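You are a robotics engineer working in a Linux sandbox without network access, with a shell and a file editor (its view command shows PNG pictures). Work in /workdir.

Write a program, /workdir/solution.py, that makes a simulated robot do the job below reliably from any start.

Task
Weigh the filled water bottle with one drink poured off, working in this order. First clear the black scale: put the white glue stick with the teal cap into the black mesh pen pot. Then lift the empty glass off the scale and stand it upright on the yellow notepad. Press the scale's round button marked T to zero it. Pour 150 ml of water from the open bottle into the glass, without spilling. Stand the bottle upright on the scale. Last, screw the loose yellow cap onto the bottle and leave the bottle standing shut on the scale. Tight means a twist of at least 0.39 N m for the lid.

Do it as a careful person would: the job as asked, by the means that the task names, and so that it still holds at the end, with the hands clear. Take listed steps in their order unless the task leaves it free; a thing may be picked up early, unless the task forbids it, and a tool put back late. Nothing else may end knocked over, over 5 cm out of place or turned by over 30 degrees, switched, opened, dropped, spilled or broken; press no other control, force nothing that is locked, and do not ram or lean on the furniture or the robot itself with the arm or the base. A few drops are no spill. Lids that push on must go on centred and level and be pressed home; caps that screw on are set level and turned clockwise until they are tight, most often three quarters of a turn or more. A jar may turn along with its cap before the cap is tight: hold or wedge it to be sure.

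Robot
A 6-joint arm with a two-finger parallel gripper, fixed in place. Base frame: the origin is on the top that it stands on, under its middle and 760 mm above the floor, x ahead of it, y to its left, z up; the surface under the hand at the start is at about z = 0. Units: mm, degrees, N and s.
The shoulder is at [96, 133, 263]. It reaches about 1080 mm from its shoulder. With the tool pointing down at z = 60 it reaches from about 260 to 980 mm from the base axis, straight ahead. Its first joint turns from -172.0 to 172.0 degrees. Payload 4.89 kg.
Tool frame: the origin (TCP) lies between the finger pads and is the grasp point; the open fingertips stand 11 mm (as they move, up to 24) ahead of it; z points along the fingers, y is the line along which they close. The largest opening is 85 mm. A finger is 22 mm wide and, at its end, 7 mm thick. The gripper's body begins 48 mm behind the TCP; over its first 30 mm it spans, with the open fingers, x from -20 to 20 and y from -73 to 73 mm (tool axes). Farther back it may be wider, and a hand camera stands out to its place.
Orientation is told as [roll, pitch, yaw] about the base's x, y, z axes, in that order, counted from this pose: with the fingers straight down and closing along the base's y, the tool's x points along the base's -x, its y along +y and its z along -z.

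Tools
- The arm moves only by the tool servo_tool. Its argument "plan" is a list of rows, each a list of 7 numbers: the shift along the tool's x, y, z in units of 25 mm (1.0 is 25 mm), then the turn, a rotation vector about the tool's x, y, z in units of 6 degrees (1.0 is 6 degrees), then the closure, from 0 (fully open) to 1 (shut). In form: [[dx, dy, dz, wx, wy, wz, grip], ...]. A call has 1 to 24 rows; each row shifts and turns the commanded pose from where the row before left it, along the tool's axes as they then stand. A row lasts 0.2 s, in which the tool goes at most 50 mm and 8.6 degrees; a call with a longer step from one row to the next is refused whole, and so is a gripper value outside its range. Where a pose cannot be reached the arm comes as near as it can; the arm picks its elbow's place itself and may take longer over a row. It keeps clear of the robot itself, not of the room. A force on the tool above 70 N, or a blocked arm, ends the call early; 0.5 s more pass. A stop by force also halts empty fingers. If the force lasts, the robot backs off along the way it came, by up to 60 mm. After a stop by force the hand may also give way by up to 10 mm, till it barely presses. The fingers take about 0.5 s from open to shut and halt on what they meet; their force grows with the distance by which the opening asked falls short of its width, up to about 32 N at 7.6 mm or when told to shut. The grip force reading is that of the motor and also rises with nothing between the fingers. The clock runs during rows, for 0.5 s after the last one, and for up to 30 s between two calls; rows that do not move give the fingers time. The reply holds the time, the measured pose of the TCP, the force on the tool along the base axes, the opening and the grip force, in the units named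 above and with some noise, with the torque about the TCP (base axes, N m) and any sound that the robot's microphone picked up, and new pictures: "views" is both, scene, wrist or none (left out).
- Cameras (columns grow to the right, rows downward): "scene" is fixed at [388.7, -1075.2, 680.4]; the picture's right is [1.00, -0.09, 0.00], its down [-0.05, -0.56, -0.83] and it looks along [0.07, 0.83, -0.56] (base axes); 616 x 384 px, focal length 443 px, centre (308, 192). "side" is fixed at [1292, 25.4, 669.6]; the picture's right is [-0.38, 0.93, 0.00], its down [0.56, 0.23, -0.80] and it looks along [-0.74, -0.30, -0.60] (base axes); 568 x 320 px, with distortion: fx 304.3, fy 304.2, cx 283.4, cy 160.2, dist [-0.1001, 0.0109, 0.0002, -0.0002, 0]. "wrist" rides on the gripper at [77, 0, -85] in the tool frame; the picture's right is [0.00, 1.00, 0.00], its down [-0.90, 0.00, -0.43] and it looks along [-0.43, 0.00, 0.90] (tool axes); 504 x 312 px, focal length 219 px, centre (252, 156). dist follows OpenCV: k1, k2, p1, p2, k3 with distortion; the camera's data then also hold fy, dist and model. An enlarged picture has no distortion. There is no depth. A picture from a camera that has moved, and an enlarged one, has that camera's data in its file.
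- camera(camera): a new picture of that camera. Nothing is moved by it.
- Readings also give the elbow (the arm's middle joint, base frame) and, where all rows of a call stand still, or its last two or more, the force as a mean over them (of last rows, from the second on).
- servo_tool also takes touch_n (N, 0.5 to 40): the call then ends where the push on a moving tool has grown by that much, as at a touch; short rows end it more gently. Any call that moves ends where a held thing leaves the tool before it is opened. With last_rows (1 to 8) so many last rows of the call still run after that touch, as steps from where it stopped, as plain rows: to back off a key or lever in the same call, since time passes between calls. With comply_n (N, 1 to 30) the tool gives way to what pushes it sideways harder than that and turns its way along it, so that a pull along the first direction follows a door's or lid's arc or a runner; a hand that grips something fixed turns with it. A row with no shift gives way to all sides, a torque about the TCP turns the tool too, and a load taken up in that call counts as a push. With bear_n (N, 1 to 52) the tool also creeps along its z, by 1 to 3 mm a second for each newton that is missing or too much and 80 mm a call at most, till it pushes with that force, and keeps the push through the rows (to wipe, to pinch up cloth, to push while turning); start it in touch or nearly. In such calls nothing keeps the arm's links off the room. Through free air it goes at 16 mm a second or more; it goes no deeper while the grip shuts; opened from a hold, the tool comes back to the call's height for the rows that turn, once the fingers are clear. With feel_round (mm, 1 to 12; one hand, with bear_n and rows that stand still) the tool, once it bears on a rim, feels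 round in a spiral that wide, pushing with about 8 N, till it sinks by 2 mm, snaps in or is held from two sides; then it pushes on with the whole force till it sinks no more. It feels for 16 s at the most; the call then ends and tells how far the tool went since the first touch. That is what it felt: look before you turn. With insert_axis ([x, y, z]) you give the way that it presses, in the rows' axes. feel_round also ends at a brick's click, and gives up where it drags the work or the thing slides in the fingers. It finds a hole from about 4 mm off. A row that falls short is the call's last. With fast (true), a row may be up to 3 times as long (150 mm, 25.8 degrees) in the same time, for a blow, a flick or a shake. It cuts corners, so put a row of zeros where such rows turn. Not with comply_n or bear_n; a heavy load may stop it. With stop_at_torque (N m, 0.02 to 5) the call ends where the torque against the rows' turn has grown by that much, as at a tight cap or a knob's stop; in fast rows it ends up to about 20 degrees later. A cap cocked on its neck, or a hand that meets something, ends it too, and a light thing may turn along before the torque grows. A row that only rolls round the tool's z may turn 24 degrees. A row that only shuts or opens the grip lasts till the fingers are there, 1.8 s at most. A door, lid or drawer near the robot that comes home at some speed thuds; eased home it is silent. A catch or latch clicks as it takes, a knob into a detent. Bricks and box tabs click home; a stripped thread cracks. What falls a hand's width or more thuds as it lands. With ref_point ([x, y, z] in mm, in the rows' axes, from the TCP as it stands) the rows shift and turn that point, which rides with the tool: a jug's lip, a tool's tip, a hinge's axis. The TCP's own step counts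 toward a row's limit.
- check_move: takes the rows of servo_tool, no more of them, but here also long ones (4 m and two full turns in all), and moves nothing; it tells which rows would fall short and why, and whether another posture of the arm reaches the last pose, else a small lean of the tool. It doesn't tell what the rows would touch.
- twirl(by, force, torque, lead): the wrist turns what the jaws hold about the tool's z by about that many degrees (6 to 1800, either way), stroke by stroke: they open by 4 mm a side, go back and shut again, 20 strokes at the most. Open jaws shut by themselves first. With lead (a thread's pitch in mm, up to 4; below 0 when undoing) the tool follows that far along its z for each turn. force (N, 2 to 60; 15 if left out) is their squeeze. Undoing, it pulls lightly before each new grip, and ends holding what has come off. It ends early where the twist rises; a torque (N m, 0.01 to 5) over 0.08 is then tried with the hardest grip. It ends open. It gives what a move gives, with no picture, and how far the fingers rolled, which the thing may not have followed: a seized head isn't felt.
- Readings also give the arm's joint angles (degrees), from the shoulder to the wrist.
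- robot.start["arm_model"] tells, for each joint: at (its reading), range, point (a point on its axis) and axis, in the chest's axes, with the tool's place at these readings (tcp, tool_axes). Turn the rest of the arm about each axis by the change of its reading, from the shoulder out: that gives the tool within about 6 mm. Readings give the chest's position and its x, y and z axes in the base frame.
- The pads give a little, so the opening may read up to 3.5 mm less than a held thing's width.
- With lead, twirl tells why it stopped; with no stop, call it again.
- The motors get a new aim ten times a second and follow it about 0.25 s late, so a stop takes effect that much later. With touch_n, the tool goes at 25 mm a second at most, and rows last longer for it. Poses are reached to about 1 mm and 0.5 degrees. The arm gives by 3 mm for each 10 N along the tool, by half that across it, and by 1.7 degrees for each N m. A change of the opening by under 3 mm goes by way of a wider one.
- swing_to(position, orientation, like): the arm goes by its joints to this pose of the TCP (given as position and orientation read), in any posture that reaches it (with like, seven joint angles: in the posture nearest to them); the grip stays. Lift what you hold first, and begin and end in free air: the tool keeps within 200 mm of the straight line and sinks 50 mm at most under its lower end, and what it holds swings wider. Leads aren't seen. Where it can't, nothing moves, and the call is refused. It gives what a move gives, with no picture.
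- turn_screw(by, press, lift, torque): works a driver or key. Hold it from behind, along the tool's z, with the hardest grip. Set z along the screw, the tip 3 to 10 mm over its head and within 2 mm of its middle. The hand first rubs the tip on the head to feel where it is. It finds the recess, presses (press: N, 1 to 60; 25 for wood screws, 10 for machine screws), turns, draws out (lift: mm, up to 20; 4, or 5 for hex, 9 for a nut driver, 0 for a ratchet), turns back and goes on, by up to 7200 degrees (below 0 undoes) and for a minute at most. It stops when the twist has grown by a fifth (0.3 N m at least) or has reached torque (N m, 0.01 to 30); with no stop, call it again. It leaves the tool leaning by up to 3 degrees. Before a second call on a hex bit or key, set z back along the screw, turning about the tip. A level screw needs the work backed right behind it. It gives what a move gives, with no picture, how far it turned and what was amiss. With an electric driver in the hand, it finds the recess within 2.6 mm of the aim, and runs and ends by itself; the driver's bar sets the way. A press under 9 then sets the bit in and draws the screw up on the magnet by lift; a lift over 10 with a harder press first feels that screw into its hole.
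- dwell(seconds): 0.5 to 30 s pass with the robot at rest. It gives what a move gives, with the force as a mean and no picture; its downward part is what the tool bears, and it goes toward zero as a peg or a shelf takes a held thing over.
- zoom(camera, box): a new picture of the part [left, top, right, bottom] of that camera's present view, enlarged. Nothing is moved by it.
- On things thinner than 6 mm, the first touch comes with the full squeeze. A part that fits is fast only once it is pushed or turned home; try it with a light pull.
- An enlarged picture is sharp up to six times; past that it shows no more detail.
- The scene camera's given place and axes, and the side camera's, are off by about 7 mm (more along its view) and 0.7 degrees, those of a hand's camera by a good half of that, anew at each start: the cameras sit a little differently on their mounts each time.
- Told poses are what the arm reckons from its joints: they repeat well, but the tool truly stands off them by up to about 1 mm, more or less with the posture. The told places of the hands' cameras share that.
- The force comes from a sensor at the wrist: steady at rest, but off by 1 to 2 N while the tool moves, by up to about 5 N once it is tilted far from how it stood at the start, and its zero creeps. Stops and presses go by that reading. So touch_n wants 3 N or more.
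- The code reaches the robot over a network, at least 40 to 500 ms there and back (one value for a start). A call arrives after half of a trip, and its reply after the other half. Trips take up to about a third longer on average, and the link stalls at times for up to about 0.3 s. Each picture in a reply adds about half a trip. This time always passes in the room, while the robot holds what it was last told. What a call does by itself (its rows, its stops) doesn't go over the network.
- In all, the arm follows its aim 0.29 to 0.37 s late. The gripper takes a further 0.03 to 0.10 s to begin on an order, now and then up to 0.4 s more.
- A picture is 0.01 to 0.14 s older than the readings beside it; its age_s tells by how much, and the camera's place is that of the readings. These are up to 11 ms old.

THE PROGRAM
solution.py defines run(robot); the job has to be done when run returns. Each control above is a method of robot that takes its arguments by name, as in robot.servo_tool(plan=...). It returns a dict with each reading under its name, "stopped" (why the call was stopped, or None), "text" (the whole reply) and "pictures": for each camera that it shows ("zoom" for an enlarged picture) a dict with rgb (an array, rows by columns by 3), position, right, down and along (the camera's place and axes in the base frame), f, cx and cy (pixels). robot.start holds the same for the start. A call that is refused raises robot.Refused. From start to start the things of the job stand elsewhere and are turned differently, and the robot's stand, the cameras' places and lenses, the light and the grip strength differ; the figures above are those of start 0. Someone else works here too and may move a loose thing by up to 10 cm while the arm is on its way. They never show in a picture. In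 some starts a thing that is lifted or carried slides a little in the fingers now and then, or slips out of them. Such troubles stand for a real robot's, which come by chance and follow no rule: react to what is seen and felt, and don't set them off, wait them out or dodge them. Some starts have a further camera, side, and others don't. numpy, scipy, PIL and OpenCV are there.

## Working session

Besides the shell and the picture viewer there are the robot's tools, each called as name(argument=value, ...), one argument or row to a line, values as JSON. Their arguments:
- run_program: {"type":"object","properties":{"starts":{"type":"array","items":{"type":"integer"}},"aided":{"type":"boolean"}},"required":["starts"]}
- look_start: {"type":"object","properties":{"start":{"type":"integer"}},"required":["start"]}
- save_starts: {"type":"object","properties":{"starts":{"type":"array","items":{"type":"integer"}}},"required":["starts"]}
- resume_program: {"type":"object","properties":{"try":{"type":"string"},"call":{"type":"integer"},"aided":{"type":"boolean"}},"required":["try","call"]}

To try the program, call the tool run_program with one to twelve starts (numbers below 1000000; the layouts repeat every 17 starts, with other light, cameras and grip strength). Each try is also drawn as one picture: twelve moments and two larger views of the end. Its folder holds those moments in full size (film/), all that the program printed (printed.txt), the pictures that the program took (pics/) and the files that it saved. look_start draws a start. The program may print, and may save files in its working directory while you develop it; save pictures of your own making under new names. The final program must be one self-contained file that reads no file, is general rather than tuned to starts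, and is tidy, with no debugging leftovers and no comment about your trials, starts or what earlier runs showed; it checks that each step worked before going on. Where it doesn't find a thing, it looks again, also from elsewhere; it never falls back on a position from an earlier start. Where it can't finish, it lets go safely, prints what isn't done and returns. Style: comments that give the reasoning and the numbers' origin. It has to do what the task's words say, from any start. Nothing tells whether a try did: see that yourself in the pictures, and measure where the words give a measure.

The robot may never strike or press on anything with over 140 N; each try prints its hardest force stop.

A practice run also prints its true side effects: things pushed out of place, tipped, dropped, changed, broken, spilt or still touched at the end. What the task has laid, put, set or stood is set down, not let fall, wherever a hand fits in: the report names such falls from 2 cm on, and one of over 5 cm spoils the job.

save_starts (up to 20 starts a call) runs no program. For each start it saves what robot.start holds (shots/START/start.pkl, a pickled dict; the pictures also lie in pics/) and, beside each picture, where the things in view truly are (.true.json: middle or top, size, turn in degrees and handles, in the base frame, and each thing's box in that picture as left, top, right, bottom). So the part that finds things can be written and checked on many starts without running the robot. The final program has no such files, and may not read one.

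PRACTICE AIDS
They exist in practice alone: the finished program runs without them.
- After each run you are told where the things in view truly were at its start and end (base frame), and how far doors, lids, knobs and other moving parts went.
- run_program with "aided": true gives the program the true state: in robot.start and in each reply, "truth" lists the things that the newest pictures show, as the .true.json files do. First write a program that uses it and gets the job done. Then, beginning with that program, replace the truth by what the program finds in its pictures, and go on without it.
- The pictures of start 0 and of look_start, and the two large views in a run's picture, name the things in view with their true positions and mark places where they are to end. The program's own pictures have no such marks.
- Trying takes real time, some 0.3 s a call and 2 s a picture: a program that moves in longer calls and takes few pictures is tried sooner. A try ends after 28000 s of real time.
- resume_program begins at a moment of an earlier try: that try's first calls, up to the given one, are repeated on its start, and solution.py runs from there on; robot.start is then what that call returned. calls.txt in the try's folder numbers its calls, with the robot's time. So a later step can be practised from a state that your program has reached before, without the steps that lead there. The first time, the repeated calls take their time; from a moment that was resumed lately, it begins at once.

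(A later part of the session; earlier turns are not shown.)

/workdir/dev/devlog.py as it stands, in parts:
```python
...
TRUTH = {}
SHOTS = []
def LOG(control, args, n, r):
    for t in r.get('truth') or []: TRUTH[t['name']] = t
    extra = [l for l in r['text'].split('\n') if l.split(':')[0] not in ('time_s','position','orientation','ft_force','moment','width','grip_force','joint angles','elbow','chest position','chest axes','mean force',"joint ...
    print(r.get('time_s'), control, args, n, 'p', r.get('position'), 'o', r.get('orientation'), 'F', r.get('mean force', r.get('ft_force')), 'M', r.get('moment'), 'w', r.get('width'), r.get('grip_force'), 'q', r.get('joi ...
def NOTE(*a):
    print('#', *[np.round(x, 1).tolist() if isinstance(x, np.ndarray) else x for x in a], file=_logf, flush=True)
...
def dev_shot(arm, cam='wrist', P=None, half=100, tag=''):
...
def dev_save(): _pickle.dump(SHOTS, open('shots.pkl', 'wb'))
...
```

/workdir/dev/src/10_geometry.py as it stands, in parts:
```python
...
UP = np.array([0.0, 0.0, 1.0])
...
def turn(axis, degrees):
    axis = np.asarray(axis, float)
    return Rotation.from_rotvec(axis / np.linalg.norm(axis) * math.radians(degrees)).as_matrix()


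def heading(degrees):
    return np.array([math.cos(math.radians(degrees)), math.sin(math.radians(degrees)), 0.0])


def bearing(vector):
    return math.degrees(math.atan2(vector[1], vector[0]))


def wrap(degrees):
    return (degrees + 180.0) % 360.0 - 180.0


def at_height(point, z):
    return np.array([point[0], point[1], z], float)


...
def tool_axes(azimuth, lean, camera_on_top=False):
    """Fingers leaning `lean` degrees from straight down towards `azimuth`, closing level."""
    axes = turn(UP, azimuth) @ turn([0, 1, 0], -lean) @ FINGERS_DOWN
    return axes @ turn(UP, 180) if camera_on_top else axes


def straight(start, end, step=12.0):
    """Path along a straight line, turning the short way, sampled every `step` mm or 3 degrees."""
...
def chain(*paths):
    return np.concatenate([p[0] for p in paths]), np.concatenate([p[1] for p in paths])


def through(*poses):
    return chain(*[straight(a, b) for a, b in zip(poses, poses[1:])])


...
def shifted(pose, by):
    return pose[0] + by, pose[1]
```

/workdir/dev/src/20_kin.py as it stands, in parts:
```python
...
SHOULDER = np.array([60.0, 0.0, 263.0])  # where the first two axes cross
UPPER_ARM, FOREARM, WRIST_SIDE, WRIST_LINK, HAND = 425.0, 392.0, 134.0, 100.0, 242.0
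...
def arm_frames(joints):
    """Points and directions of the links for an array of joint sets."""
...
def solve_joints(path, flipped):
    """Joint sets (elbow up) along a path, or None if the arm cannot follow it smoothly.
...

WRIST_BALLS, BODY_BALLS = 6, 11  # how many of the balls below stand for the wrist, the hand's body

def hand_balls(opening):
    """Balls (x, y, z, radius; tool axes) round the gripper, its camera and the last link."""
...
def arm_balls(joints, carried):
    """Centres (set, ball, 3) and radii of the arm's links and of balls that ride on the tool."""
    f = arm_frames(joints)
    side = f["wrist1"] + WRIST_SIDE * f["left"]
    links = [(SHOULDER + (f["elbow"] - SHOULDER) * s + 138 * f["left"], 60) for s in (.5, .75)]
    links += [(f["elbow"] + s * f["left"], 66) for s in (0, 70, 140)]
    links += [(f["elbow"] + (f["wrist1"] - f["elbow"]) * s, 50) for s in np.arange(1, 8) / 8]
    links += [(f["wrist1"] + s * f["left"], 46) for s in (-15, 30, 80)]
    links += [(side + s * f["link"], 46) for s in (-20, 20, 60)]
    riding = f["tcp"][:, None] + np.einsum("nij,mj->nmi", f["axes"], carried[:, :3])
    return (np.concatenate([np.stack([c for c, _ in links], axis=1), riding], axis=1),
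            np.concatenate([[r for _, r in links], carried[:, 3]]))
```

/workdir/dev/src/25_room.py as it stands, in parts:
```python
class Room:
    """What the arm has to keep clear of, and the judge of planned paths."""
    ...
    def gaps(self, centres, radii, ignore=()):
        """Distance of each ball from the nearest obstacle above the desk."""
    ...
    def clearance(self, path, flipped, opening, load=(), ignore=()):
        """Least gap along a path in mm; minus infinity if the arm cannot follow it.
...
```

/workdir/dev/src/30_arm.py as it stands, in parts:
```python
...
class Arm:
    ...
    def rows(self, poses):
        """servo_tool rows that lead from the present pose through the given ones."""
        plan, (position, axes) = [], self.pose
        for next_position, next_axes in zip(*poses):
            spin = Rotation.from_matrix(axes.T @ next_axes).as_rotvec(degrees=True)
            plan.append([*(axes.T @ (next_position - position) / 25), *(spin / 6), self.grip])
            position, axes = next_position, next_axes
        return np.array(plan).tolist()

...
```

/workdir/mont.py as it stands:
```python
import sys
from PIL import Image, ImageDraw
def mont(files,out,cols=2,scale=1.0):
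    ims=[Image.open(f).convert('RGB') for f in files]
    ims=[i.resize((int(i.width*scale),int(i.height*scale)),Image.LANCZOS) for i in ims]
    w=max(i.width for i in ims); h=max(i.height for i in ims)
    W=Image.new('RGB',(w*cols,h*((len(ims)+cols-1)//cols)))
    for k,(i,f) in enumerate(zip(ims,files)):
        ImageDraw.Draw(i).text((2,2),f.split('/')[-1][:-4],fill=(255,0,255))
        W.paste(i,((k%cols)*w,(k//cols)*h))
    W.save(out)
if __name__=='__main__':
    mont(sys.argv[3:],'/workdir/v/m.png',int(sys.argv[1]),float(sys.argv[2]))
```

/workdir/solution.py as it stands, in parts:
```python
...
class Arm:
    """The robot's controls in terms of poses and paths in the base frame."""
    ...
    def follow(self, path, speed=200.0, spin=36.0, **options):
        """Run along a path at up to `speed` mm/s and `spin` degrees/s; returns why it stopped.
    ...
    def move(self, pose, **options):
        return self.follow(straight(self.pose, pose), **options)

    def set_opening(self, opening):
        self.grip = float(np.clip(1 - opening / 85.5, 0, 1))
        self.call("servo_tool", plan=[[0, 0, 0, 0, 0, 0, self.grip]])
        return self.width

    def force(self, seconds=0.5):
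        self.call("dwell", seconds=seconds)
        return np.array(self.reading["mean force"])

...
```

```bash
cd /workdir/runs/005_start7; sed -e "s/ q \[[^]]*\]//" -e "s/servo_tool/sv/" log.txt | cut -c1-260 | grep -v "^[0-9.]* sv {} 4 p \[70[0-9]" | head -90; python3 /workdir/mont.py 4 0.75 s*.png
```

```text
0.0 start {} 0 p [253.2, -536.7, 423.7] o [0.0, 0.0, 0.0] F [0.0, 0.0, 0.0] M [0.0, 0.0, 0.0] w 85.2 0.1 |  
# goto clearance 63.35760844425721
4.1 sv {} 16 p [683.0, -388.8, 299.8] o [-0.1, -14.7, -19.9] F [-0.2, -0.8, -0.1] M [0.06, -0.05, 0.08] w 85.2 0.0 |  
5.5 sv {} 1 p [682.9, -388.9, 299.7] o [0.0, -14.8, -19.9] F [0.1, -0.85, 0.16] M [0.05, 0.02, 0.07] w 50.0 0.0 |  
9.3 sv {} 11 p [683.3, -388.7, 111.5] o [0.1, -15.3, -19.9] F [0.9, -0.3, 0.8] M [0.03, 0.14, 0.04] w 50.0 0.0 |  
11.5 sv {} 1 p [683.3, -388.8, 111.7] o [0.1, -15.3, -19.9] F [1.13, -0.28, 0.64] M [0.05, 0.09, 0.04] w 24.8 34.6 |  
12.9 dwell {'seconds': 0.5} 0 p [683.3, -388.8, 111.7] o [0.1, -15.3, -19.9] F [1.15, -0.5, 0.64] M [0.12, 0.14, 0.06] w 24.8 34.4 |  
15.9 sv {} 7 p [683.4, -389.0, 239.5] o [0.0, -14.7, -19.9] F [0.5, -0.3, -1.3] M [0.01, 0.05, 0.02] w 24.8 34.5 |  
17.2 dwell {'seconds': 0.5} 0 p [683.4, -389.0, 239.5] o [0.0, -14.7, -19.9] F [0.63, -0.71, -1.06] M [0.0, 0.06, 0.02] w 24.8 34.6 |  
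20.3 sv {} 10 p [924.8, -375.7, 240.9] o [0.0, -15.2, -20.4] F [0.1, -0.8, -0.8] M [0.07, 0.0, 0.08] w 24.8 34.5 |  
23.7 sv {} 9 p [923.5, -376.1, 114.8] o [0.1, -15.2, -19.9] F [0.2, -0.9, -0.2] M [0.13, 0.04, 0.06] w 24.8 34.5 |  
26.5 sv {'touch_n': 3} 13 p [923.5, -375.4, 97.9] o [-0.2, -15.0, -19.8] F [0.6, -0.5, 0.8] M [0.06, 0.11, 0.04] w 24.8 34.6 | stopped in row 9: the force on the tool changed by as much as was asked; the commanded pose now lies on the row's line, as far along 
27.8 dwell {'seconds': 0.5} 0 p [923.5, -375.4, 97.9] o [-0.2, -15.0, -19.8] F [0.32, -0.54, 0.67] M [0.03, 0.11, 0.03] w 24.8 34.6 |  
29.8 sv {} 1 p [923.5, -375.4, 97.8] o [-0.2, -15.0, -19.8] F [0.36, -0.49, 0.51] M [0.12, 0.05, 0.05] w 36.4 0.1 |  
32.2 sv {} 7 p [924.5, -375.0, 239.8] o [0.1, -14.7, -19.9] F [0.0, -0.2, -0.8] M [0.01, -0.03, 0.03] w 36.4 0.1 |  
# {'name': 'glue stick', 'centre': [923.0, -376.0, 53.0], 'size': [25.0, 24.0, 97.0], 'yaw': -39.0, 'tilt': 0, 'foot_top_z': [4.0, 101.0]}
34.5 sv {} 1 p [924.5, -375.0, 239.9] o [0.1, -14.7, -19.9] F [-0.11, -0.02, -0.58] M [0.01, -0.05, 0.03] w 85.2 0.1 |  
37.8 sv {} 11 p [610.2, -377.7, 239.6] o [-0.2, -30.2, -20.0] F [1.0, -1.2, -0.4] M [0.14, 0.12, 0.11] w 85.2 0.0 |  
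40.7 sv {} 6 p [609.4, -379.0, 135.1] o [0.2, -29.7, -20.2] F [1.0, 0.0, -0.5] M [-0.05, 0.08, 0.02] w 85.2 0.0 |  
45.8 sv {'touch_n': 4} 13 p [613.0, -382.0, 115.8] o [-1.1, -31.3, -19.6] F [0.8, -0.7, -0.8] M [0.05, 0.04, 0.07] w 85.2 0.1 | stopped in row 13: the arm was blocked (forearm on something outside); the commanded pose is now the measured one ['the forearm lean
47.1 dwell {'seconds': 0.5} 0 p [613.1, -381.9, 116.2] o [-1.0, -31.3, -19.6] F [0.56, -0.8, -0.42] M [0.08, 0.05, 0.09] w 85.2 0.1 |  ['the forearm leant on something, up to 6 N', 'hardest press of base, trunk or arm so far: 74 N', 'stops so far: 1']
49.3 sv {} 1 p [613.4, -382.1, 116.4] o [-1.1, -31.4, -19.6] F [0.2, -0.51, 0.91] M [-0.11, -0.1, 0.06] w 77.6 34.6 |  ['the forearm leant on something, up to 10 N', 'hardest press of base, trunk or arm so far: 74 N', 'stops so far: 1']
50.6 dwell {'seconds': 0.5} 0 p [613.2, -381.9, 116.4] o [-1.1, -31.5, -19.6] F [0.64, -1.05, 1.42] M [-0.05, -0.02, 0.02] w 77.6 34.7 |  ['the forearm leant on something, up to 10 N', 'hardest press of base, trunk or arm so far: 74 N', 'stops so far: 1']
53.3 sv {} 5 p [610.1, -378.6, 139.3] o [0.0, -29.9, -20.2] F [0.6, -0.6, -3.6] M [0.04, 0.01, 0.07] w 77.6 34.7 |  ['the forearm leant on something, up to 9 N', 'hardest press of base, trunk or arm so far: 74 N', 'stops so far: 1']
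54.7 dwell {'seconds': 0.5} 0 p [610.2, -378.7, 139.3] o [0.0, -29.9, -20.2] F [0.58, -0.4, -3.48] M [0.0, 0.01, 0.03] w 77.6 34.5 |  ['hardest press of base, trunk or arm so far: 74 N', 'stops so far: 1']
# {'name': 'tumbler', 'centre': [605.0, -376.0, 87.0], 'size': [80.0, 78.0, 92.0], 'yaw': 82.0, 'tilt': 2, 'foot_top_z': [39.0, 135.0]}
58.8 sv {} 15 p [873.8, -133.8, 140.0] o [0.3, -29.9, -19.9] F [0.6, -0.5, -3.4] M [0.01, 0.0, 0.07] w 77.6 34.4 |  ['hardest press of base, trunk or arm so far: 74 N', 'stops so far: 1']
61.6 sv {} 6 p [876.0, -134.6, 104.3] o [0.2, -30.9, -20.1] F [-3.1, 3.3, 22.2] M [0.22, 0.05, 0.0] w 77.6 34.8 |  ['hardest press of base, trunk or arm so far: 74 N', 'stops so far: 1']
63.2 sv {'touch_n': 3} 21 p [876.0, -135.6, 104.0] o [0.0, -30.7, -19.9] F [1.4, 0.1, -0.1] M [-0.03, -0.21, 0.1] w 77.6 34.9 | stopped in row 4: the force on the tool changed by as much as was asked; the commanded pose now lies on the row's line, as far along
64.5 dwell {'seconds': 0.5} 0 p [875.5, -135.1, 104.1] o [-0.2, -30.3, -19.8] F [1.34, -0.25, -0.29] M [-0.19, -0.12, -0.02] w 77.6 34.1 |  ['hardest press of base, trunk or arm so far: 74 N', 'stops so far: 1']
66.1 sv {} 1 p [875.3, -135.1, 104.2] o [-0.2, -30.2, -19.8] F [0.57, -0.06, -0.57] M [-0.06, 0.0, 0.01] w 85.2 0.0 |  ['hardest press of base, trunk or arm so far: 74 N', 'stops so far: 1']
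68.7 sv {} 8 p [875.4, -135.3, 199.4] o [0.1, -29.9, -20.0] F [0.6, -0.4, -0.5] M [0.01, 0.03, 0.05] w 85.2 0.1 |  ['hardest press of base, trunk or arm so far: 74 N', 'stops so far: 1']
# {'name': 'tumbler', 'centre': [870.0, -133.0, 54.0], 'size': [80.0, 78.0, 92.0], 'yaw': 83.0, 'tilt': 0, 'foot_top_z': [8.0, 100.0]}
72.2 sv {} 12 p [704.4, -450.5, 200.9] o [-0.1, 0.2, -0.3] F [0.4, 0.3, -0.3] M [-0.05, 0.05, 0.01] w 85.2 0.1 |  ['hardest press of base, trunk or arm so far: 74 N', 'stops so far: 1']
75.2 sv {} 1 p [704.6, -450.4, 200.9] o [-0.2, 0.2, -0.3] F [0.13, 0.31, -0.15] M [-0.06, 0.01, 0.0] w 0.0 25.6 |  ['hardest press of base, trunk or arm so far: 74 N', 'stops so far: 1']
77.7 sv {} 7 p [705.3, -450.9, 55.4] o [0.1, -0.2, 0.2] F [0.4, -0.7, 0.1] M [0.1, 0.06, 0.02] w 0.0 25.8 |  ['hardest press of base, trunk or arm so far: 74 N', 'stops so far: 1']
79.1 dwell {'seconds': 0.5} 0 p [705.2, -450.8, 55.3] o [0.1, -0.2, 0.2] F [0.14, -0.41, 0.2] M [0.06, 0.03, 0.01] w 0.0 26.1 |  ['hardest press of base, trunk or arm so far: 74 N', 'stops so far: 1']
81.7 sv {} 8 p [705.2, -451.0, 47.1] o [-0.1, 0.2, 0.2] F [0.8, -0.1, 0.1] M [0.0, 0.09, 0.01] w 0.0 25.9 |  ['hardest press of base, trunk or arm so far: 74 N', 'stops so far: 1']
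83.1 dwell {'seconds': 0.5} 0 p [705.2, -451.1, 47.3] o [-0.1, 0.2, 0.2] F [0.58, 0.02, 0.37] M [0.01, 0.12, 0.02] w 0.0 25.7 |  ['hardest press of base, trunk or arm so far: 74 N', 'stops so far: 1']
# 47.0 [0.4, 0.4, 0.2] -0.0
86.3 dwell {'seconds': 0.5} 0 p [705.2, -450.9, 46.2] o [0.1, -0.2, -0.3] F [-0.15, 0.27, 0.0] M [-0.02, -0.01, 0.03] w 0.0 26.3 |  ['hardest press of base, trunk or arm so far: 74 N', 'stops so far: 1']
# 46.5 [-0.3, 0.7, -0.2] -0.0
89.6 dwell {'seconds': 0.5} 0 p [704.4, -451.4, 46.3] o [-0.1, 0.2, -0.3] F [-0.29, 0.47, 0.51] M [-0.07, -0.05, 0.02] w 0.0 25.8 |  ['hardest press of base, trunk or arm so far: 74 N', 'stops so far: 1']
# 46.0 [-0.4, 0.9, 0.3] -0.0
92.8 dwell {'seconds': 0.5} 0 p [704.8, -450.6, 45.4] o [0.2, -0.2, 0.2] F [-0.36, 0.16, 0.0] M [-0.01, -0.01, 0.04] w 0.0 25.6 |  ['hardest press of base, trunk or arm so far: 74 N', 'stops so far: 1']
# 45.5 [-0.5, 0.6, -0.2] -0.0
96.1 dwell {'seconds': 0.5} 0 p [705.0, -450.5, 45.4] o [-0.1, 0.2, 0.2] F [0.23, -0.13, -0.2] M [0.02, 0.0, 0.0] w 0.0 25.6 |  ['hardest press of base, trunk or arm so far: 74 N', 'stops so far: 1']
# 45.0 [0.1, 0.3, -0.4] -0.0
99.2 dwell {'seconds': 0.5} 0 p [705.5, -451.2, 44.1] o [0.1, 0.0, -0.1] F [-0.11, 0.01, 0.09] M [-0.02, 0.01, 0.02] w 0.0 26.1 |  ['hardest press of base, trunk or arm so far: 74 N', 'stops so far: 1']
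# 44.5 [-0.2, 0.4, -0.1] -0.0
102.4 dwell {'seconds': 0.5} 0 p [704.7, -451.9, 44.3] o [0.1, 0.0, -0.1] F [0.27, -0.09, 0.08] M [0.0, 0.04, 0.0] w 0.0 25.3 |  ['hardest press of base, trunk or arm so far: 74 N', 'stops so far: 1']
# 44.0 [0.1, 0.3, -0.1] -0.0
105.7 dwell {'seconds': 0.5} 0 p [704.9, -450.5, 43.5] o [0.1, 0.0, -0.1] F [0.17, -0.78, 1.27] M [0.03, 0.02, 0.02] w 0.0 24.8 |  ['hardest press of base, trunk or arm so far: 74 N', 'stops so far: 1']
# 43.5 [0.0, -0.4, 1.1] 0.5
108.9 dwell {'seconds': 0.5} 0 p [704.8, -450.3, 43.0] o [-0.4, -0.3, 0.4] F [-0.3, 0.49, 1.85] M [0.0, -0.07, 0.01] w 0.0 25.0 |  ['hardest press of base, trunk or arm so far: 74 N', 'stops so far: 1']
# 43.0 [-0.4, 0.9, 1.6] 1.0
112.1 dwell {'seconds': 0.5} 0 p [704.6, -451.4, 42.7] o [0.1, 0.0, -0.1] F [0.01, 1.17, 1.97] M [-0.04, -0.03, 0.0] w 0.0 25.1 |  ['hardest press of base, trunk or arm so far: 74 N', 'stops so far: 1']
# 42.5 [-0.1, 1.6, 1.8] 1.4
115.3 dwell {'seconds': 0.5} 0 p [705.2, -451.4, 42.2] o [0.1, 0.0, -0.1] F [0.03, 0.51, 2.77] M [-0.09, -0.01, 0.01] w 0.0 25.0 |  ['hardest press of base, trunk or arm so far: 74 N', 'stops so far: 1']
# 42.0 [-0.1, 0.9, 2.6] 2.0
118.5 dwell {'seconds': 0.5} 0 p [705.3, -451.4, 42.2] o [-0.2, 0.3, -0.1] F [0.11, 1.03, 3.09] M [-0.07, -0.1, 0.02] w 0.0 24.9 |  ['hardest press of base, trunk or arm so far: 74 N', 'stops so far: 1']
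# 41.5 [-0.0, 1.4, 2.9] 2.0
121.7 dwell {'seconds': 0.5} 0 p [705.1, -451.4, 42.2] o [-0.1, -0.2, -0.1] F [0.45, -1.53, 4.12] M [-0.04, -0.04, 0.03] w 0.0 24.9 |  ['hardest press of base, trunk or arm so far: 74 N', 'stops so far: 1']
# 41.0 [0.3, -1.1, 3.9] 2.0
124.9 dwell {'seconds': 0.5} 0 p [705.2, -451.4, 42.0] o [0.2, 0.0, 0.3] F [-0.34, -0.46, 8.34] M [-0.05, -0.06, -0.04] w 0.0 25.0 |  ['hardest press of base, trunk or arm so far: 74 N', 'stops so far: 1']
# 40.5 [-0.5, -0.1, 8.1] 2.0
127.9 sv {} 7 p [705.1, -449.6, 195.3] o [-0.1, 0.3, -0.1] F [0.0, 0.0, -0.6] M [0.01, -0.03, 0.0] w 0.0 26.0 |  ['hardest press of base, trunk or arm so far: 74 N', 'stops so far: 1']
130.3 sv {} 1 p [705.2, -449.7, 195.1] o [-0.1, 0.3, -0.1] F [-0.09, -0.11, -0.6] M [0.0, 0.02, 0.01] w 85.2 0.0 |  ['hardest press of base, trunk or arm so far: 74 N', 'stops so far: 1']
132.7 sv {} 7 p [704.7, -450.7, 350.6] o [0.0, -0.3, -0.1] F [0.2, 0.0, -0.3] M [0.0, 0.02, 0.01] w 85.2 0.2 |  ['hardest press of base, trunk or arm so far: 74 N', 'stops so far: 1']
```

View /workdir/v/m.png

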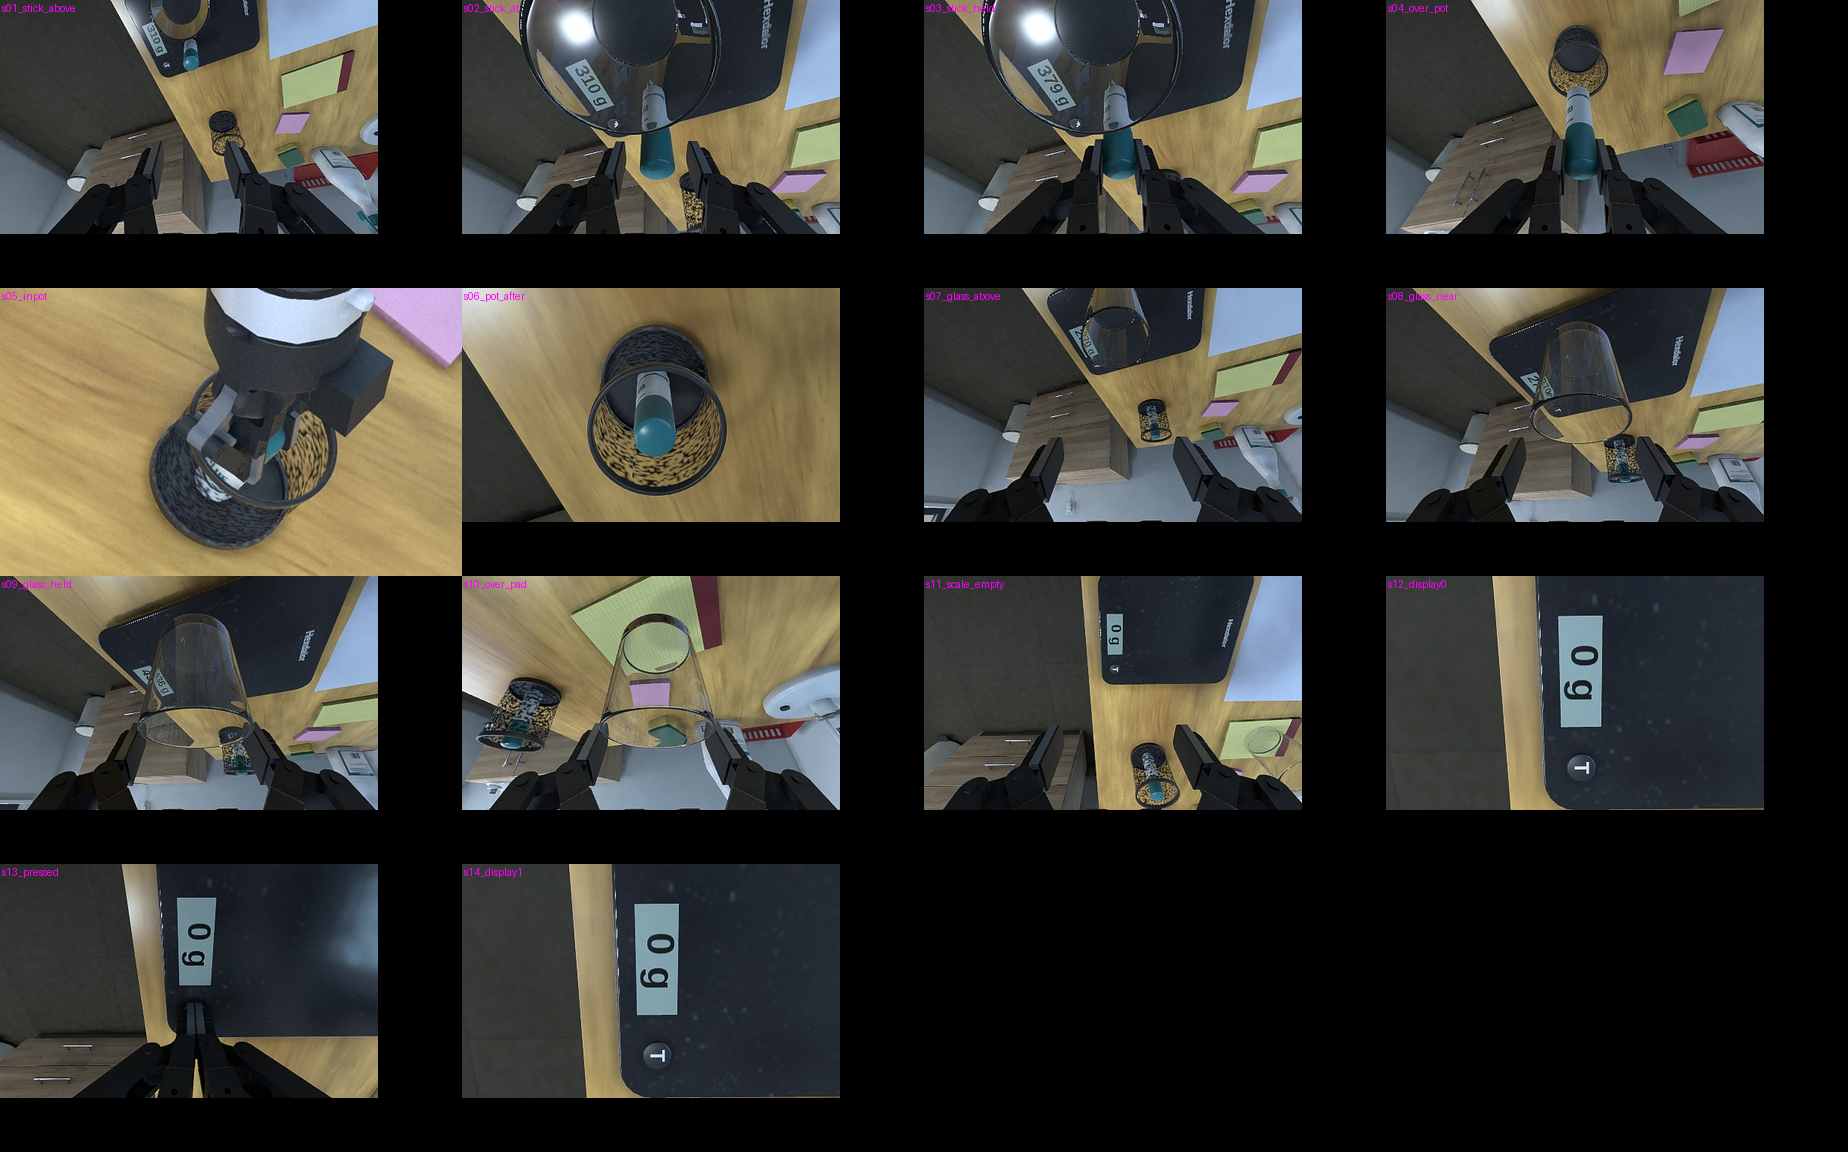

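```bash
cd /workdir/dev; grep -h "stopped" ../runs/005_start7/log.txt | cut -d'|' -f2 | head -2; grep "^45.8" ../runs/005_start7/log.txt | grep -o "q \[[^]]*\]"; cat > t2.py <<'E'
exec(open('src/10_geometry.py').read()+open('src/20_kin.py').read()+open('src/25_room.py').read())
room=Room(); b=(360,-368)
room.things = dict(bottle=[(b[0], b[1], 33, 165), (b[0], b[1], 17, 213)])
for z in (135,116,90):
    pose=(np.array([610,-379,z*1.]),tool_axes(-20,30))
    q=solve_joints(pose,False); c,r=arm_balls(q,hand_balls(85)); g=room.gaps(c,r)[0]
    print(z,room.clearance(pose,False,85),q.round(),g.argmin(),c[0,g.argmin()].round(), arm_frames(q)['wrist1'].round(), arm_frames(q)['elbow'].round())
E
python3 t2.py; cd ../runs/005_start7; ls film; python3 /workdir/mont.py 2 1 film/04*.png film/05*.png
```

```text
 stopped in row 9: the force on the tool changed by as much as was asked; the commanded pose now lies on the row's line, as far along as the tool got ["stopped in row 9: the force on the tool changed by as much as was asked; the commanded pose now lies on the row's line, as far along as the tool got"]
 stopped in row 13: the arm was blocked (forearm on something outside); the commanded pose is now the measured one ['the forearm leant on something, up to 74 N', 'hardest press of base, trunk or arm so far: 74 N', 'stops so far: 1', 'stopped in row 13: the arm was blocked (forearm on something outside); the commanded pose is now the measured one']
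q [-51.7, 34.9, 0.0, 114.1, 176.7, 74.9, -28.1]
135 43.69347484814564 [[-52.  32. 114. 172.  75. -28.]] 13 [ 359. -331.  301.] [[ 335. -350.  301.]] [[ 199. -176.  624.]]
116 25.274283760789743 [[-52.  34. 114. 174.  75. -28.]] 13 [ 359. -331.  282.] [[ 335. -350.  282.]] [[ 208. -188.  615.]]
90 0.8273162879503317 [[-52.  37. 114. 178.  75. -28.]] 13 [ 359. -331.  256.] [[ 335. -350.  256.]] [[ 220. -203.  600.]]
00_0s.png
01_12s.png
02_24s.png
03_38s.png
04_51s.png
05_65s.png
06_72s.png
07_83s.png
08_95s.png
09_108s.png
10_120s.png
11_133s.png
```

View /workdir/v/m.png

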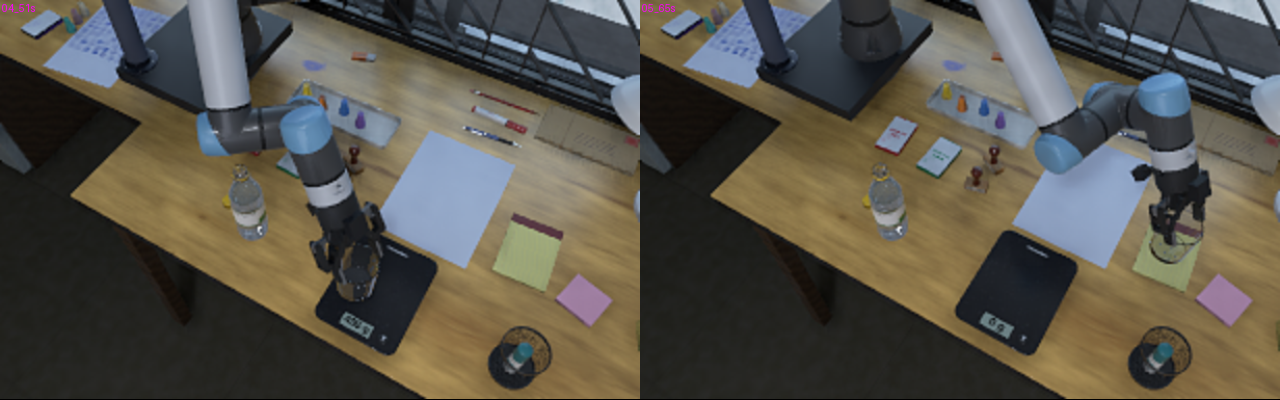

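```bash
cd /workdir/dev/src && python3 - <<'E'
s=open('20_kin.py').read()
old=s[s.index("    links = [(SHOULDER"):s.index("    riding =")]
new='''    links = [(SHOULDER + (f["elbow"] - SHOULDER) * s + 138 * f["left"], 64) for s in (.5, .75)]
    links += [(f["elbow"] + s * f["left"], 72) for s in (0, 70, 140)]
    links += [(f["elbow"] + (f["wrist1"] - f["elbow"]) * s, 54) for s in np.arange(1, 8) / 8]
    links += [(f["elbow"] + (f["wrist1"] - f["elbow"]) * 1.04, 58)]
    links += [(f["wrist1"] + s * f["left"], 52) for s in (-20, 30, 80)]
    links += [(side + s * f["link"], 50) for s in (-20, 20, 60)]
'''
s=s.replace(old,new).replace("WRIST_BALLS, BODY_BALLS = 6, 11","WRIST_BALLS, BODY_BALLS = 7, 11")
open('20_kin.py','w').write(s)
E
cat > 27_paths.py <<'E'
def joint_path(start, end):
    frames = arm_frames(np.linspace(start, end, int(np.abs(end - start).max() / 2) + 2))
    return frames["tcp"], frames["axes"]


def level_path(start, end, long_way):
    """Path that turns the tool about the vertical only, the wrist circling the robot's column."""
    ends = np.array([p - HAND * axes[:, 2] - SHOULDER for p, axes in (start, end)])
    swing = wrap(bearing(ends[1]) - bearing(ends[0]))
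    spin = wrap(bearing((end[1] @ start[1].T)[:, 0]) - swing)
    spin += swing - (math.copysign(360, spin) if long_way else 0)
    share = np.linspace(0, 1, int(max(np.linalg.norm(ends[1] - ends[0]) / 12, abs(spin) / 2)) + 2)
    radius = np.interp(share, [0, 1], np.hypot(ends[:, 0], ends[:, 1]))
    angle = np.radians(bearing(ends[0]) + swing * share)
    centre = np.stack([radius * np.cos(angle), radius * np.sin(angle),
                       np.interp(share, [0, 1], ends[:, 2])], axis=1)
    axes = Rotation.from_rotvec(np.outer(share * spin, UP), degrees=True).as_matrix() @ start[1]
    return centre + SHOULDER + HAND * axes[:, :, 2], axes


def best_route(room, start, end, flipped, opening, load=(), ignore=(), enough=35.0):
    """The lowest of a few up, across and down routes that is clear: (clearance, path).

    With a load the tool keeps its lean, so that the load stays upright.
    """
    best = (-math.inf, None)
    for height in (0, 150, 200, 260, 320, 380, 440, 520):
        a, b = [(at_height(p, max(p[2], height)), axes) for p, axes in (start, end)]
        if height and a[0][2] == start[0][2] and b[0][2] == end[0][2]:
            continue
        if len(load):
            crossings = [level_path(a, b, long_way) for long_way in (False, True)]
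        else:
            joints = [solve_joints(pose, flipped) for pose in (a, b)]
            if joints[0] is None or joints[1] is None:
                continue
            crossings = [joint_path(joints[0][0], joints[1][0])]
        for crossing in crossings:
            path = chain(straight(start, a), crossing, straight(b, end))
            gap = room.clearance(path, flipped, opening, load, ignore)
            if gap > best[0] + 2:  # a higher route has to be worth it
                best = (gap, path)
        if best[0] >= enough:
            break
    return best


E
cat > ../pourlib.py <<'E'
BOTTLE_HEIGHT, LIP_RADIUS, BOTTLE_GRIP = 213.0, 13.0, 100.0
BOTTLE_PROFILE = np.array([(0, 32), (150, 32), (190, 16.5), (198, 16.5), (199, 14), (213, 14)], float)
GLASS_RADIUS, GLASS_HEIGHT = 39.0, 92.0
def bottle_shape(p): return [(p[0], p[1], 33, p[2] + 172), (p[0], p[1], 18, p[2] + 213)]
def upright_load(axes, balls):
    """balls: (height above the TCP, radius)"""
    return np.array([[*(axes.T @ (h * UP)), r] for h, r in balls])
def bottle_load(axes):
    return upright_load(axes, [(h - BOTTLE_GRIP, r) for h, r in ((22, 38), (60, 34), (100, 34), (140, 34), (172, 25), (200, 18))])
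def pour_pose(rim, toward, axes, tilt, short=12.0, over=14.0):
    m = heading(toward); R = turn(np.cross(UP, m), tilt)
    s, c = math.sin(math.radians(tilt)), math.cos(math.radians(tilt))
    back = short + (GLASS_RADIUS + 32 + 18 - LIP_RADIUS - short) * np.clip(1 - tilt / 65.0, 0, 1) ** 1.5
    h = np.linspace(0, BOTTLE_HEIGHT, 72); r = np.interp(h, *BOTTLE_PROFILE.T)
    x = -back + (h - BOTTLE_HEIGHT) * s + (r - LIP_RADIUS) * c
    z = (h - BOTTLE_HEIGHT) * c - (r - LIP_RADIUS) * s
    outside = np.maximum(-GLASS_RADIUS - x, 0)
    floor = np.where(outside < over, rim[2] + np.sqrt(np.maximum(over ** 2 - outside ** 2, 0)), 45.0)
    lip = at_height(rim - back * m, (floor - z).max())
    return lip - R @ (LIP_RADIUS * m + (BOTTLE_HEIGHT - BOTTLE_GRIP) * UP), R @ axes
def pour_path(rim, toward, axes, a, b):
    poses = [pour_pose(rim, toward, axes, t) for t in np.linspace(a, b, int(abs(b - a) / 2) + 2)]
    return np.array([p for p, _ in poses]), np.array([R for _, R in poses])
def side_grasp(foot, az, lean):
    R = tool_axes(az, lean, True); g = (foot + BOTTLE_GRIP * UP, R)
    return shifted(g, -75 * R[:, 2]), g
def plan_bottle(room, foot, rim, pan):
    out = []
    for flipped, lean in itertools.product((True, False), (70, 80)):
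        picks, pours, puts = [], [], []
        for az in range(-180, 180, 10):
            R = tool_axes(az, lean, True); load = bottle_load(R)
            for L, f in ((picks, foot), (puts, pan)):
                pre, g = side_grasp(f, az, lean)
                gap = min(room.clearance(through(shifted(pre, 120 * UP), pre, g, shifted(g, 60 * UP)), flipped, 85, (), ('bottle',)), 45)
                if gap > 0: L.append((gap, az))
            for side in (-90, 90):
                gap = min(room.clearance(pour_path(rim, az + side, R, 0, 92), flipped, 64, load, ('bottle', 'glass')), 45)
                if gap > 0: pours.append((gap, az, side))
        out.append((flipped, lean, sorted(picks)[::-1], sorted(pours)[::-1], sorted(puts)[::-1]))
    return out
E
cd ..; cat > t3.py <<'E'
exec(''.join(open(f).read() for f in ['src/10_geometry.py','src/20_kin.py','src/25_room.py','src/27_paths.py','pourlib.py']))
import json,time
def truth(s):
    T={t['name']:np.array(t.get('centre',t.get('top')),float) for c in ('scene','side','wrist') for t in json.load(open(f'../shots/{s}/pics/000_{c}.true.json'))['things']}
    return T
if __name__=='__main__':
  for s in (4,7,8,10,11):
    T=truth(s); off=T['kitchen scale pan']-[650,-347,18]
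    room=Room(); b=at_height(T['water bottle'],0); pot=T['empty pen pot']; pad=T['small notepad']
    lamp=np.array([942,-25,346])+off
    pts=[lamp+np.array([r*math.cos(a),r*math.sin(a),h]) for a in np.arange(0,6.3,.2) for r,h in ((80,-40),(80,0),(60,40),(40,100))]
    room.clutter=cKDTree(pts)
    room.things=dict(bottle=bottle_shape(b),pot=[(pot[0],pot[1],41,102)],glass=[(pad[0],pad[1],40,100)],stamps=[(465+off[0],-120+off[1],28,70),(460+off[0],-190+off[1],28,70)],spray=[(1162+off[0],-73+off[1],50,290)])
    t=time.time(); P=plan_bottle(room,b,at_height(pad,100),T['kitchen scale pan'])
    print(s,b,pad,time.time()-t)
    for fl,lean,a,c,d in P: print('  ',fl,lean,'pick',[(int(x[0]),)+x[1:] for x in a[:5]],'pour',[(int(x[0]),)+x[1:] for x in c[:6]],'put',len(d))
E
python3 t3.py
```

```text
4 [ 166. -307.    0.] [875. -85.   4.] 1.0784368515014648
   True 70 pick [(13, -130), (11, -110), (11, -140), (6, 140), (4, -120)] pour [(45, 30, 90), (45, 20, 90), (45, 10, 90), (45, 0, 90), (45, -10, 90), (45, -20, 90)] put 13
   True 80 pick [] pour [(45, 40, 90), (45, 30, 90), (45, 30, -90), (45, 20, 90), (45, 10, 90), (45, 0, 90)] put 11
   False 70 pick [(45, 150), (45, 140), (45, 130), (45, 120), (45, 110)] pour [(45, 80, -90), (45, 70, -90), (45, 60, -90), (3, -90, 90)] put 15
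   False 80 pick [(45, 150), (45, 140), (45, 130), (45, 120), (45, 110)] pour [(45, 90, -90), (45, 80, -90), (45, 70, -90), (3, -100, 90)] put 6
7 [ 360. -368.    0.] [ 875. -135.    4.] 1.0814166069030762
   True 70 pick [(45, -70), (45, -80), (45, -90), (24, -100), (21, 50)] pour [(45, -20, 90), (45, -30, 90), (45, -40, 90), (45, -50, 90), (44, 20, -90), (43, -60, 90)] put 13
   True 80 pick [(45, -80), (40, -90), (26, -70), (21, -100)] pour [(45, 30, -90), (45, -20, 90), (45, -30, 90), (45, -40, 90), (45, -50, 90), (45, -60, 90)] put 12
   False 70 pick [(45, 150), (45, 140), (45, 130), (45, 120), (45, 110)] pour [(45, 80, -90), (45, 70, -90), (45, 60, -90), (45, 50, -90), (4, -90, 90)] put 14
   False 80 pick [(45, 140), (45, 130), (45, 120), (45, 110), (45, 100)] pour [(45, 90, -90), (45, 80, -90), (45, 70, -90)] put 4
8 [ 508. -466.    0.] [ 976. -337.    4.] 1.0080137252807617
   True 70 pick [(45, 0), (45, -30), (45, -40), (45, -50), (45, -60)] pour [(45, -10, -90), (45, -20, -90), (31, 0, -90), (27, -30, -90), (7, 10, -90)] put 13
   True 80 pick [(45, -40), (45, -50), (45, -60), (44, -30), (36, -10)] pour [(45, 0, -90), (45, -10, -90), (45, -20, -90), (33, -30, -90), (32, 10, -90), (5, 20, -90)] put 12
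   False 70 pick [(45, 70), (45, 60), (45, 50), (45, 40), (45, 30)] pour [] put 14
   False 80 pick [(45, 70), (45, 60), (45, 50), (45, 40), (45, 30)] pour [] put 4
10 [ 316. -243.    0.] [825. -85.   4.] 1.073878526687622
   True 70 pick [(40, -80), (14, -90), (8, 160), (6, -110), (4, -100)] pour [(44, 20, -90), (41, 10, -90), (40, 0, -90), (38, -10, -90), (30, -20, -90), (27, -50, 90)] put 14
   True 80 pick [(30, -80), (6, -90)] pour [(45, 30, -90), (45, -60, 90), (44, -20, -90), (44, 20, -90), (42, -10, -90), (41, -30, -90)] put 9
   False 70 pick [(45, 160), (45, 150), (45, 140), (45, 130), (45, 120)] pour [(11, -90, 90), (3, 60, -90)] put 17
   False 80 pick [(45, 150), (45, 140), (45, 130), (45, 120), (45, 110)] pour [(9, -100, 90), (3, 70, -90)] put 6
11 [ 364. -435.    0.] [ 886. -305.    4.] 1.0590243339538574
   True 70 pick [(45, -70), (45, -80), (45, -90), (45, -100), (44, -60)] pour [(45, 10, -90), (45, 0, -90), (45, -10, -90), (45, -20, -90), (45, -30, -90), (24, -40, -90)] put 13
   True 80 pick [(45, -70), (45, -80), (45, -90), (33, -100), (23, -60)] pour [(45, 20, -90), (45, 10, -90), (45, 0, -90), (45, -10, -90), (45, -20, -90), (45, -30, -90)] put 12
   False 70 pick [(45, 130), (45, 120), (45, 110), (45, 100), (45, 90)] pour [(17, 50, -90)] put 14
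   False 80 pick [(45, 100), (45, 90), (45, 80), (45, 70), (45, 60)] pour [(17, 60, -90)] put 4
```

```bash
cd /workdir/dev; python3 - <<'E'
s=open('devlog.py').read()
a=s.index("    extra = [");b=s.index("def NOTE")
s=s[:a]+'''    extra = [l[:150] for l in r['text'].split('\\n') if l.split(':')[0] not in ('time_s','position','orientation','ft_force','moment','width','grip_force','joint angles','elbow','chest position','chest axes','mean force',"joints allow a turn about the tool's z of", 'hardest press of base, trunk or arm so far', 'stops so far')]
    _count[0] += 1
    j = lambda v: ','.join('%g' % x for x in v) if v is not None else ''
    print(_count[0], r.get('time_s'), {'servo_tool': 'sv', 'dwell': 'dw'}.get(control, control), ' '.join('%s=%s' % kv for kv in args.items() if kv[0] not in ('seconds', 'position', 'orientation', 'like', 'ref_point', 'insert_axis')), n or '', 'p', j(r.get('position')), 'o', j(r.get('orientation')), 'F', j(r.get('mean force', r.get('ft_force'))), 'M', j(r.get('moment')), 'w', r.get('width'), r.get('grip_force'), *(['|'] + extra if extra else []), file=_logf, flush=True)
_count = [0]
'''+s[b:]
s=s.replace("    for t in r.get('truth') or []: TRUTH[t['name']] = t\n    SHOTS","    _count[0] += 1\n    for t in r.get('truth') or []: TRUTH[t['name']] = t\n    SHOTS")
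open('devlog.py','w').write(s)
E
cat > e4.py <<'E'
def go(arm, room, pose, flipped, load=(), ignore=(), **k):
    if flipped != arm.flipped:
        high = (at_height(pose[0], 350), pose[1])
        arm.swing(high, solve_joints(high, flipped)[0])
    gap, path = best_route(room, arm.pose, pose, flipped, arm.width, load, ignore)
    NOTE('route', gap, arm.joints)
    assert gap > 0
    return arm.follow(path, **k)
def run(robot):
    arm = Arm(robot); room = Room(); _count[0] = 77
    arm.start_pics = {'scene': dev_shot(arm, 'scene', tag='sc')}
    b = np.array([360., -368, 0]); pot = [924, -375]; g = np.array([870., -133, 100]); pan = np.array([650., -347, 18])
    room.things = dict(bottle=bottle_shape(b), pot=[(924, -375, 41, 102)], glass=[(870, -133, 40, 100)], stamps=[(465, -120, 28, 70), (460, -190, 28, 70)])
    room.clutter = cKDTree([np.array([942, -25, 346]) + np.array([r * math.cos(a), r * math.sin(a), h]) for a in np.arange(0, 6.3, .2) for r, h in ((80, -40), (80, 0), (60, 40), (40, 100))])
    lean = 70
    pre, grasp = side_grasp(b, -80, lean)
    go(arm, room, shifted(pre, 150 * UP - 20 * heading(-80)), True); dev_shot(arm, tag='b_high')
    arm.move(shifted(pre, 50 * UP - 20 * heading(-80))); dev_shot(arm, tag='b_mid'); dev_shot(arm, 'wrist', b + 170 * UP, 60, 'b_top')
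    arm.move(pre); dev_shot(arm, tag='b_pre')
    arm.move(grasp, speed=60); arm.force(2); arm.set_opening(0); arm.force(2)
    arm.move(shifted(grasp, 30 * UP), speed=60); arm.force(2); dev_shot(arm, tag='b_held'); NOTE(TRUTH['water bottle'])
    load = bottle_load(grasp[1]); del room.things['bottle']
    def weigh(tag):
        put = side_grasp(pan, -40, lean)[1]
        go(arm, room, shifted(put, 15 * UP), True, load, speed=120, spin=25); arm.force(2)
        arm.move(shifted(put, -5 * UP), speed=8, touch_n=3); arm.force(); arm.set_opening(86); arm.force(1)
        dev_shot(arm, 'scene', pan + [0, -60, 60], 150, tag); NOTE(TRUTH['water bottle'])
        return put
    put = weigh('w0')
    arm.set_opening(0); arm.move(shifted(put, 30 * UP), speed=60); arm.force(2)
    R = tool_axes(-30, lean, True)
    go(arm, room, pour_pose(g, 60, R, 0), True, load, speed=120, spin=25); arm.force(3); dev_shot(arm, tag='p0'); NOTE(TRUTH['water bottle'], TRUTH['tumbler'])
    arm.follow(pour_path(g, 60, R, 0, 62), spin=15); last = 62; f0 = arm.force(3)
    dev_shot(arm, tag='p62')
    for t in range(64, 90, 2):
        arm.follow(pour_path(g, 60, R, last, t), spin=3); last = t
        if t in (72, 76, 80, 84): dev_shot(arm, 'scene', g + [-20, -50, 0], 120, 'p%d' % t)
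        f = arm.force(3) - f0; NOTE(t, f.round(2).tolist(), TRUTH['water bottle'])
        if f[2] > 1.4: break
    dev_shot(arm, tag='pend'); NOTE(TRUTH['tumbler'])
    arm.follow(pour_path(g, 60, R, last, 62), spin=15); arm.force(3)
    arm.follow(pour_path(g, 60, R, 62, 0), spin=15); arm.force(3); dev_shot(arm, tag='pback')
    put = weigh('w1')
    arm.move(side_grasp(pan, -40, lean)[0]); arm.move((at_height(arm.pose[0], 350), arm.pose[1]))
    dev_save()
E
cat src/10*.py src/2*.py src/30*.py devlog.py pourlib.py e4.py > ../solution.py
```

```text
(no output)
```

resume_program(
  try="005_start7",
  call=77,
  aided=true,
)

```text
start 7: the program ran to its end; ended at 332 s after 79 calls; force stops 0; side effects: none; picture: runs/006_start7/film.png
truly, at the start (base frame, mm): glue stick middle [683.0, -389.0, 67.0], turned -39.0 degrees; empty pen pot middle [924.0, -375.0, 49.0], turned -179.0 degrees; tumbler middle [610.0, -379.0, 64.0], turned 84.0 degrees; small notepad middle [875.0, -135.0, 4.0], turned 3.0 degrees; kitchen scale tare button middle [705.0, -451.0, 19.0], slid to -0.0 (shut 0.0, open 2.0); water bottle middle [360.0, -368.0, 107.0], turned 141.0 degrees; kitchen scale pan top [650.0, -347.0, 18.0], turned 0.0 degrees
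truly, at the end (base frame, mm): glue stick middle [923.0, -376.0, 53.0], turned -39.0 degrees; empty pen pot middle [924.0, -375.0, 49.0], turned -180.0 degrees; tumbler middle [870.0, -133.0, 54.0], turned 83.0 degrees; small notepad middle [875.0, -135.0, 4.0], turned 3.0 degrees; kitchen scale tare button middle [705.0, -451.0, 19.0], slid to -0.0 (shut 0.0, open 2.0); water bottle middle [651.0, -348.0, 125.0], turned -177.0 degrees; kitchen scale pan top [650.0, -347.0, 18.0], turned 0.0 degrees; kitchen scale middle [650.0, -365.0, 9.0], turned 0.0 degrees; well done stamp middle [460.0, -190.0, 35.0], turned 14.0 degrees; thank you stamp middle [465.0, -120.0, 35.0], turned -27.0 degrees; blank sheet middle [675.0, -85.0, 0.0], its own corners [[570.0, -233.0, 0.0], [780.0, -234.0, 0.0], [780.0, 63.0, 0.0], [570.0, 63.0, 0.0]], 100% lying open; lid of the green ink pad middle [350.0, -165.0, 10.0], turned -3.0 degrees; green ink pad middle [348.0, -165.0, 6.0], turned -3.0 degrees
truly, parts that move: kitchen scale tare button slides from 0 (shut) to 2 (open) mm: -0 at the start, -0 to 2 on the way, -0 at the end; spray bottle trigger turns from 0 (shut) to 20 (open) degrees: -0 at the start, -0 to -0 on the way, -0 at the end
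```

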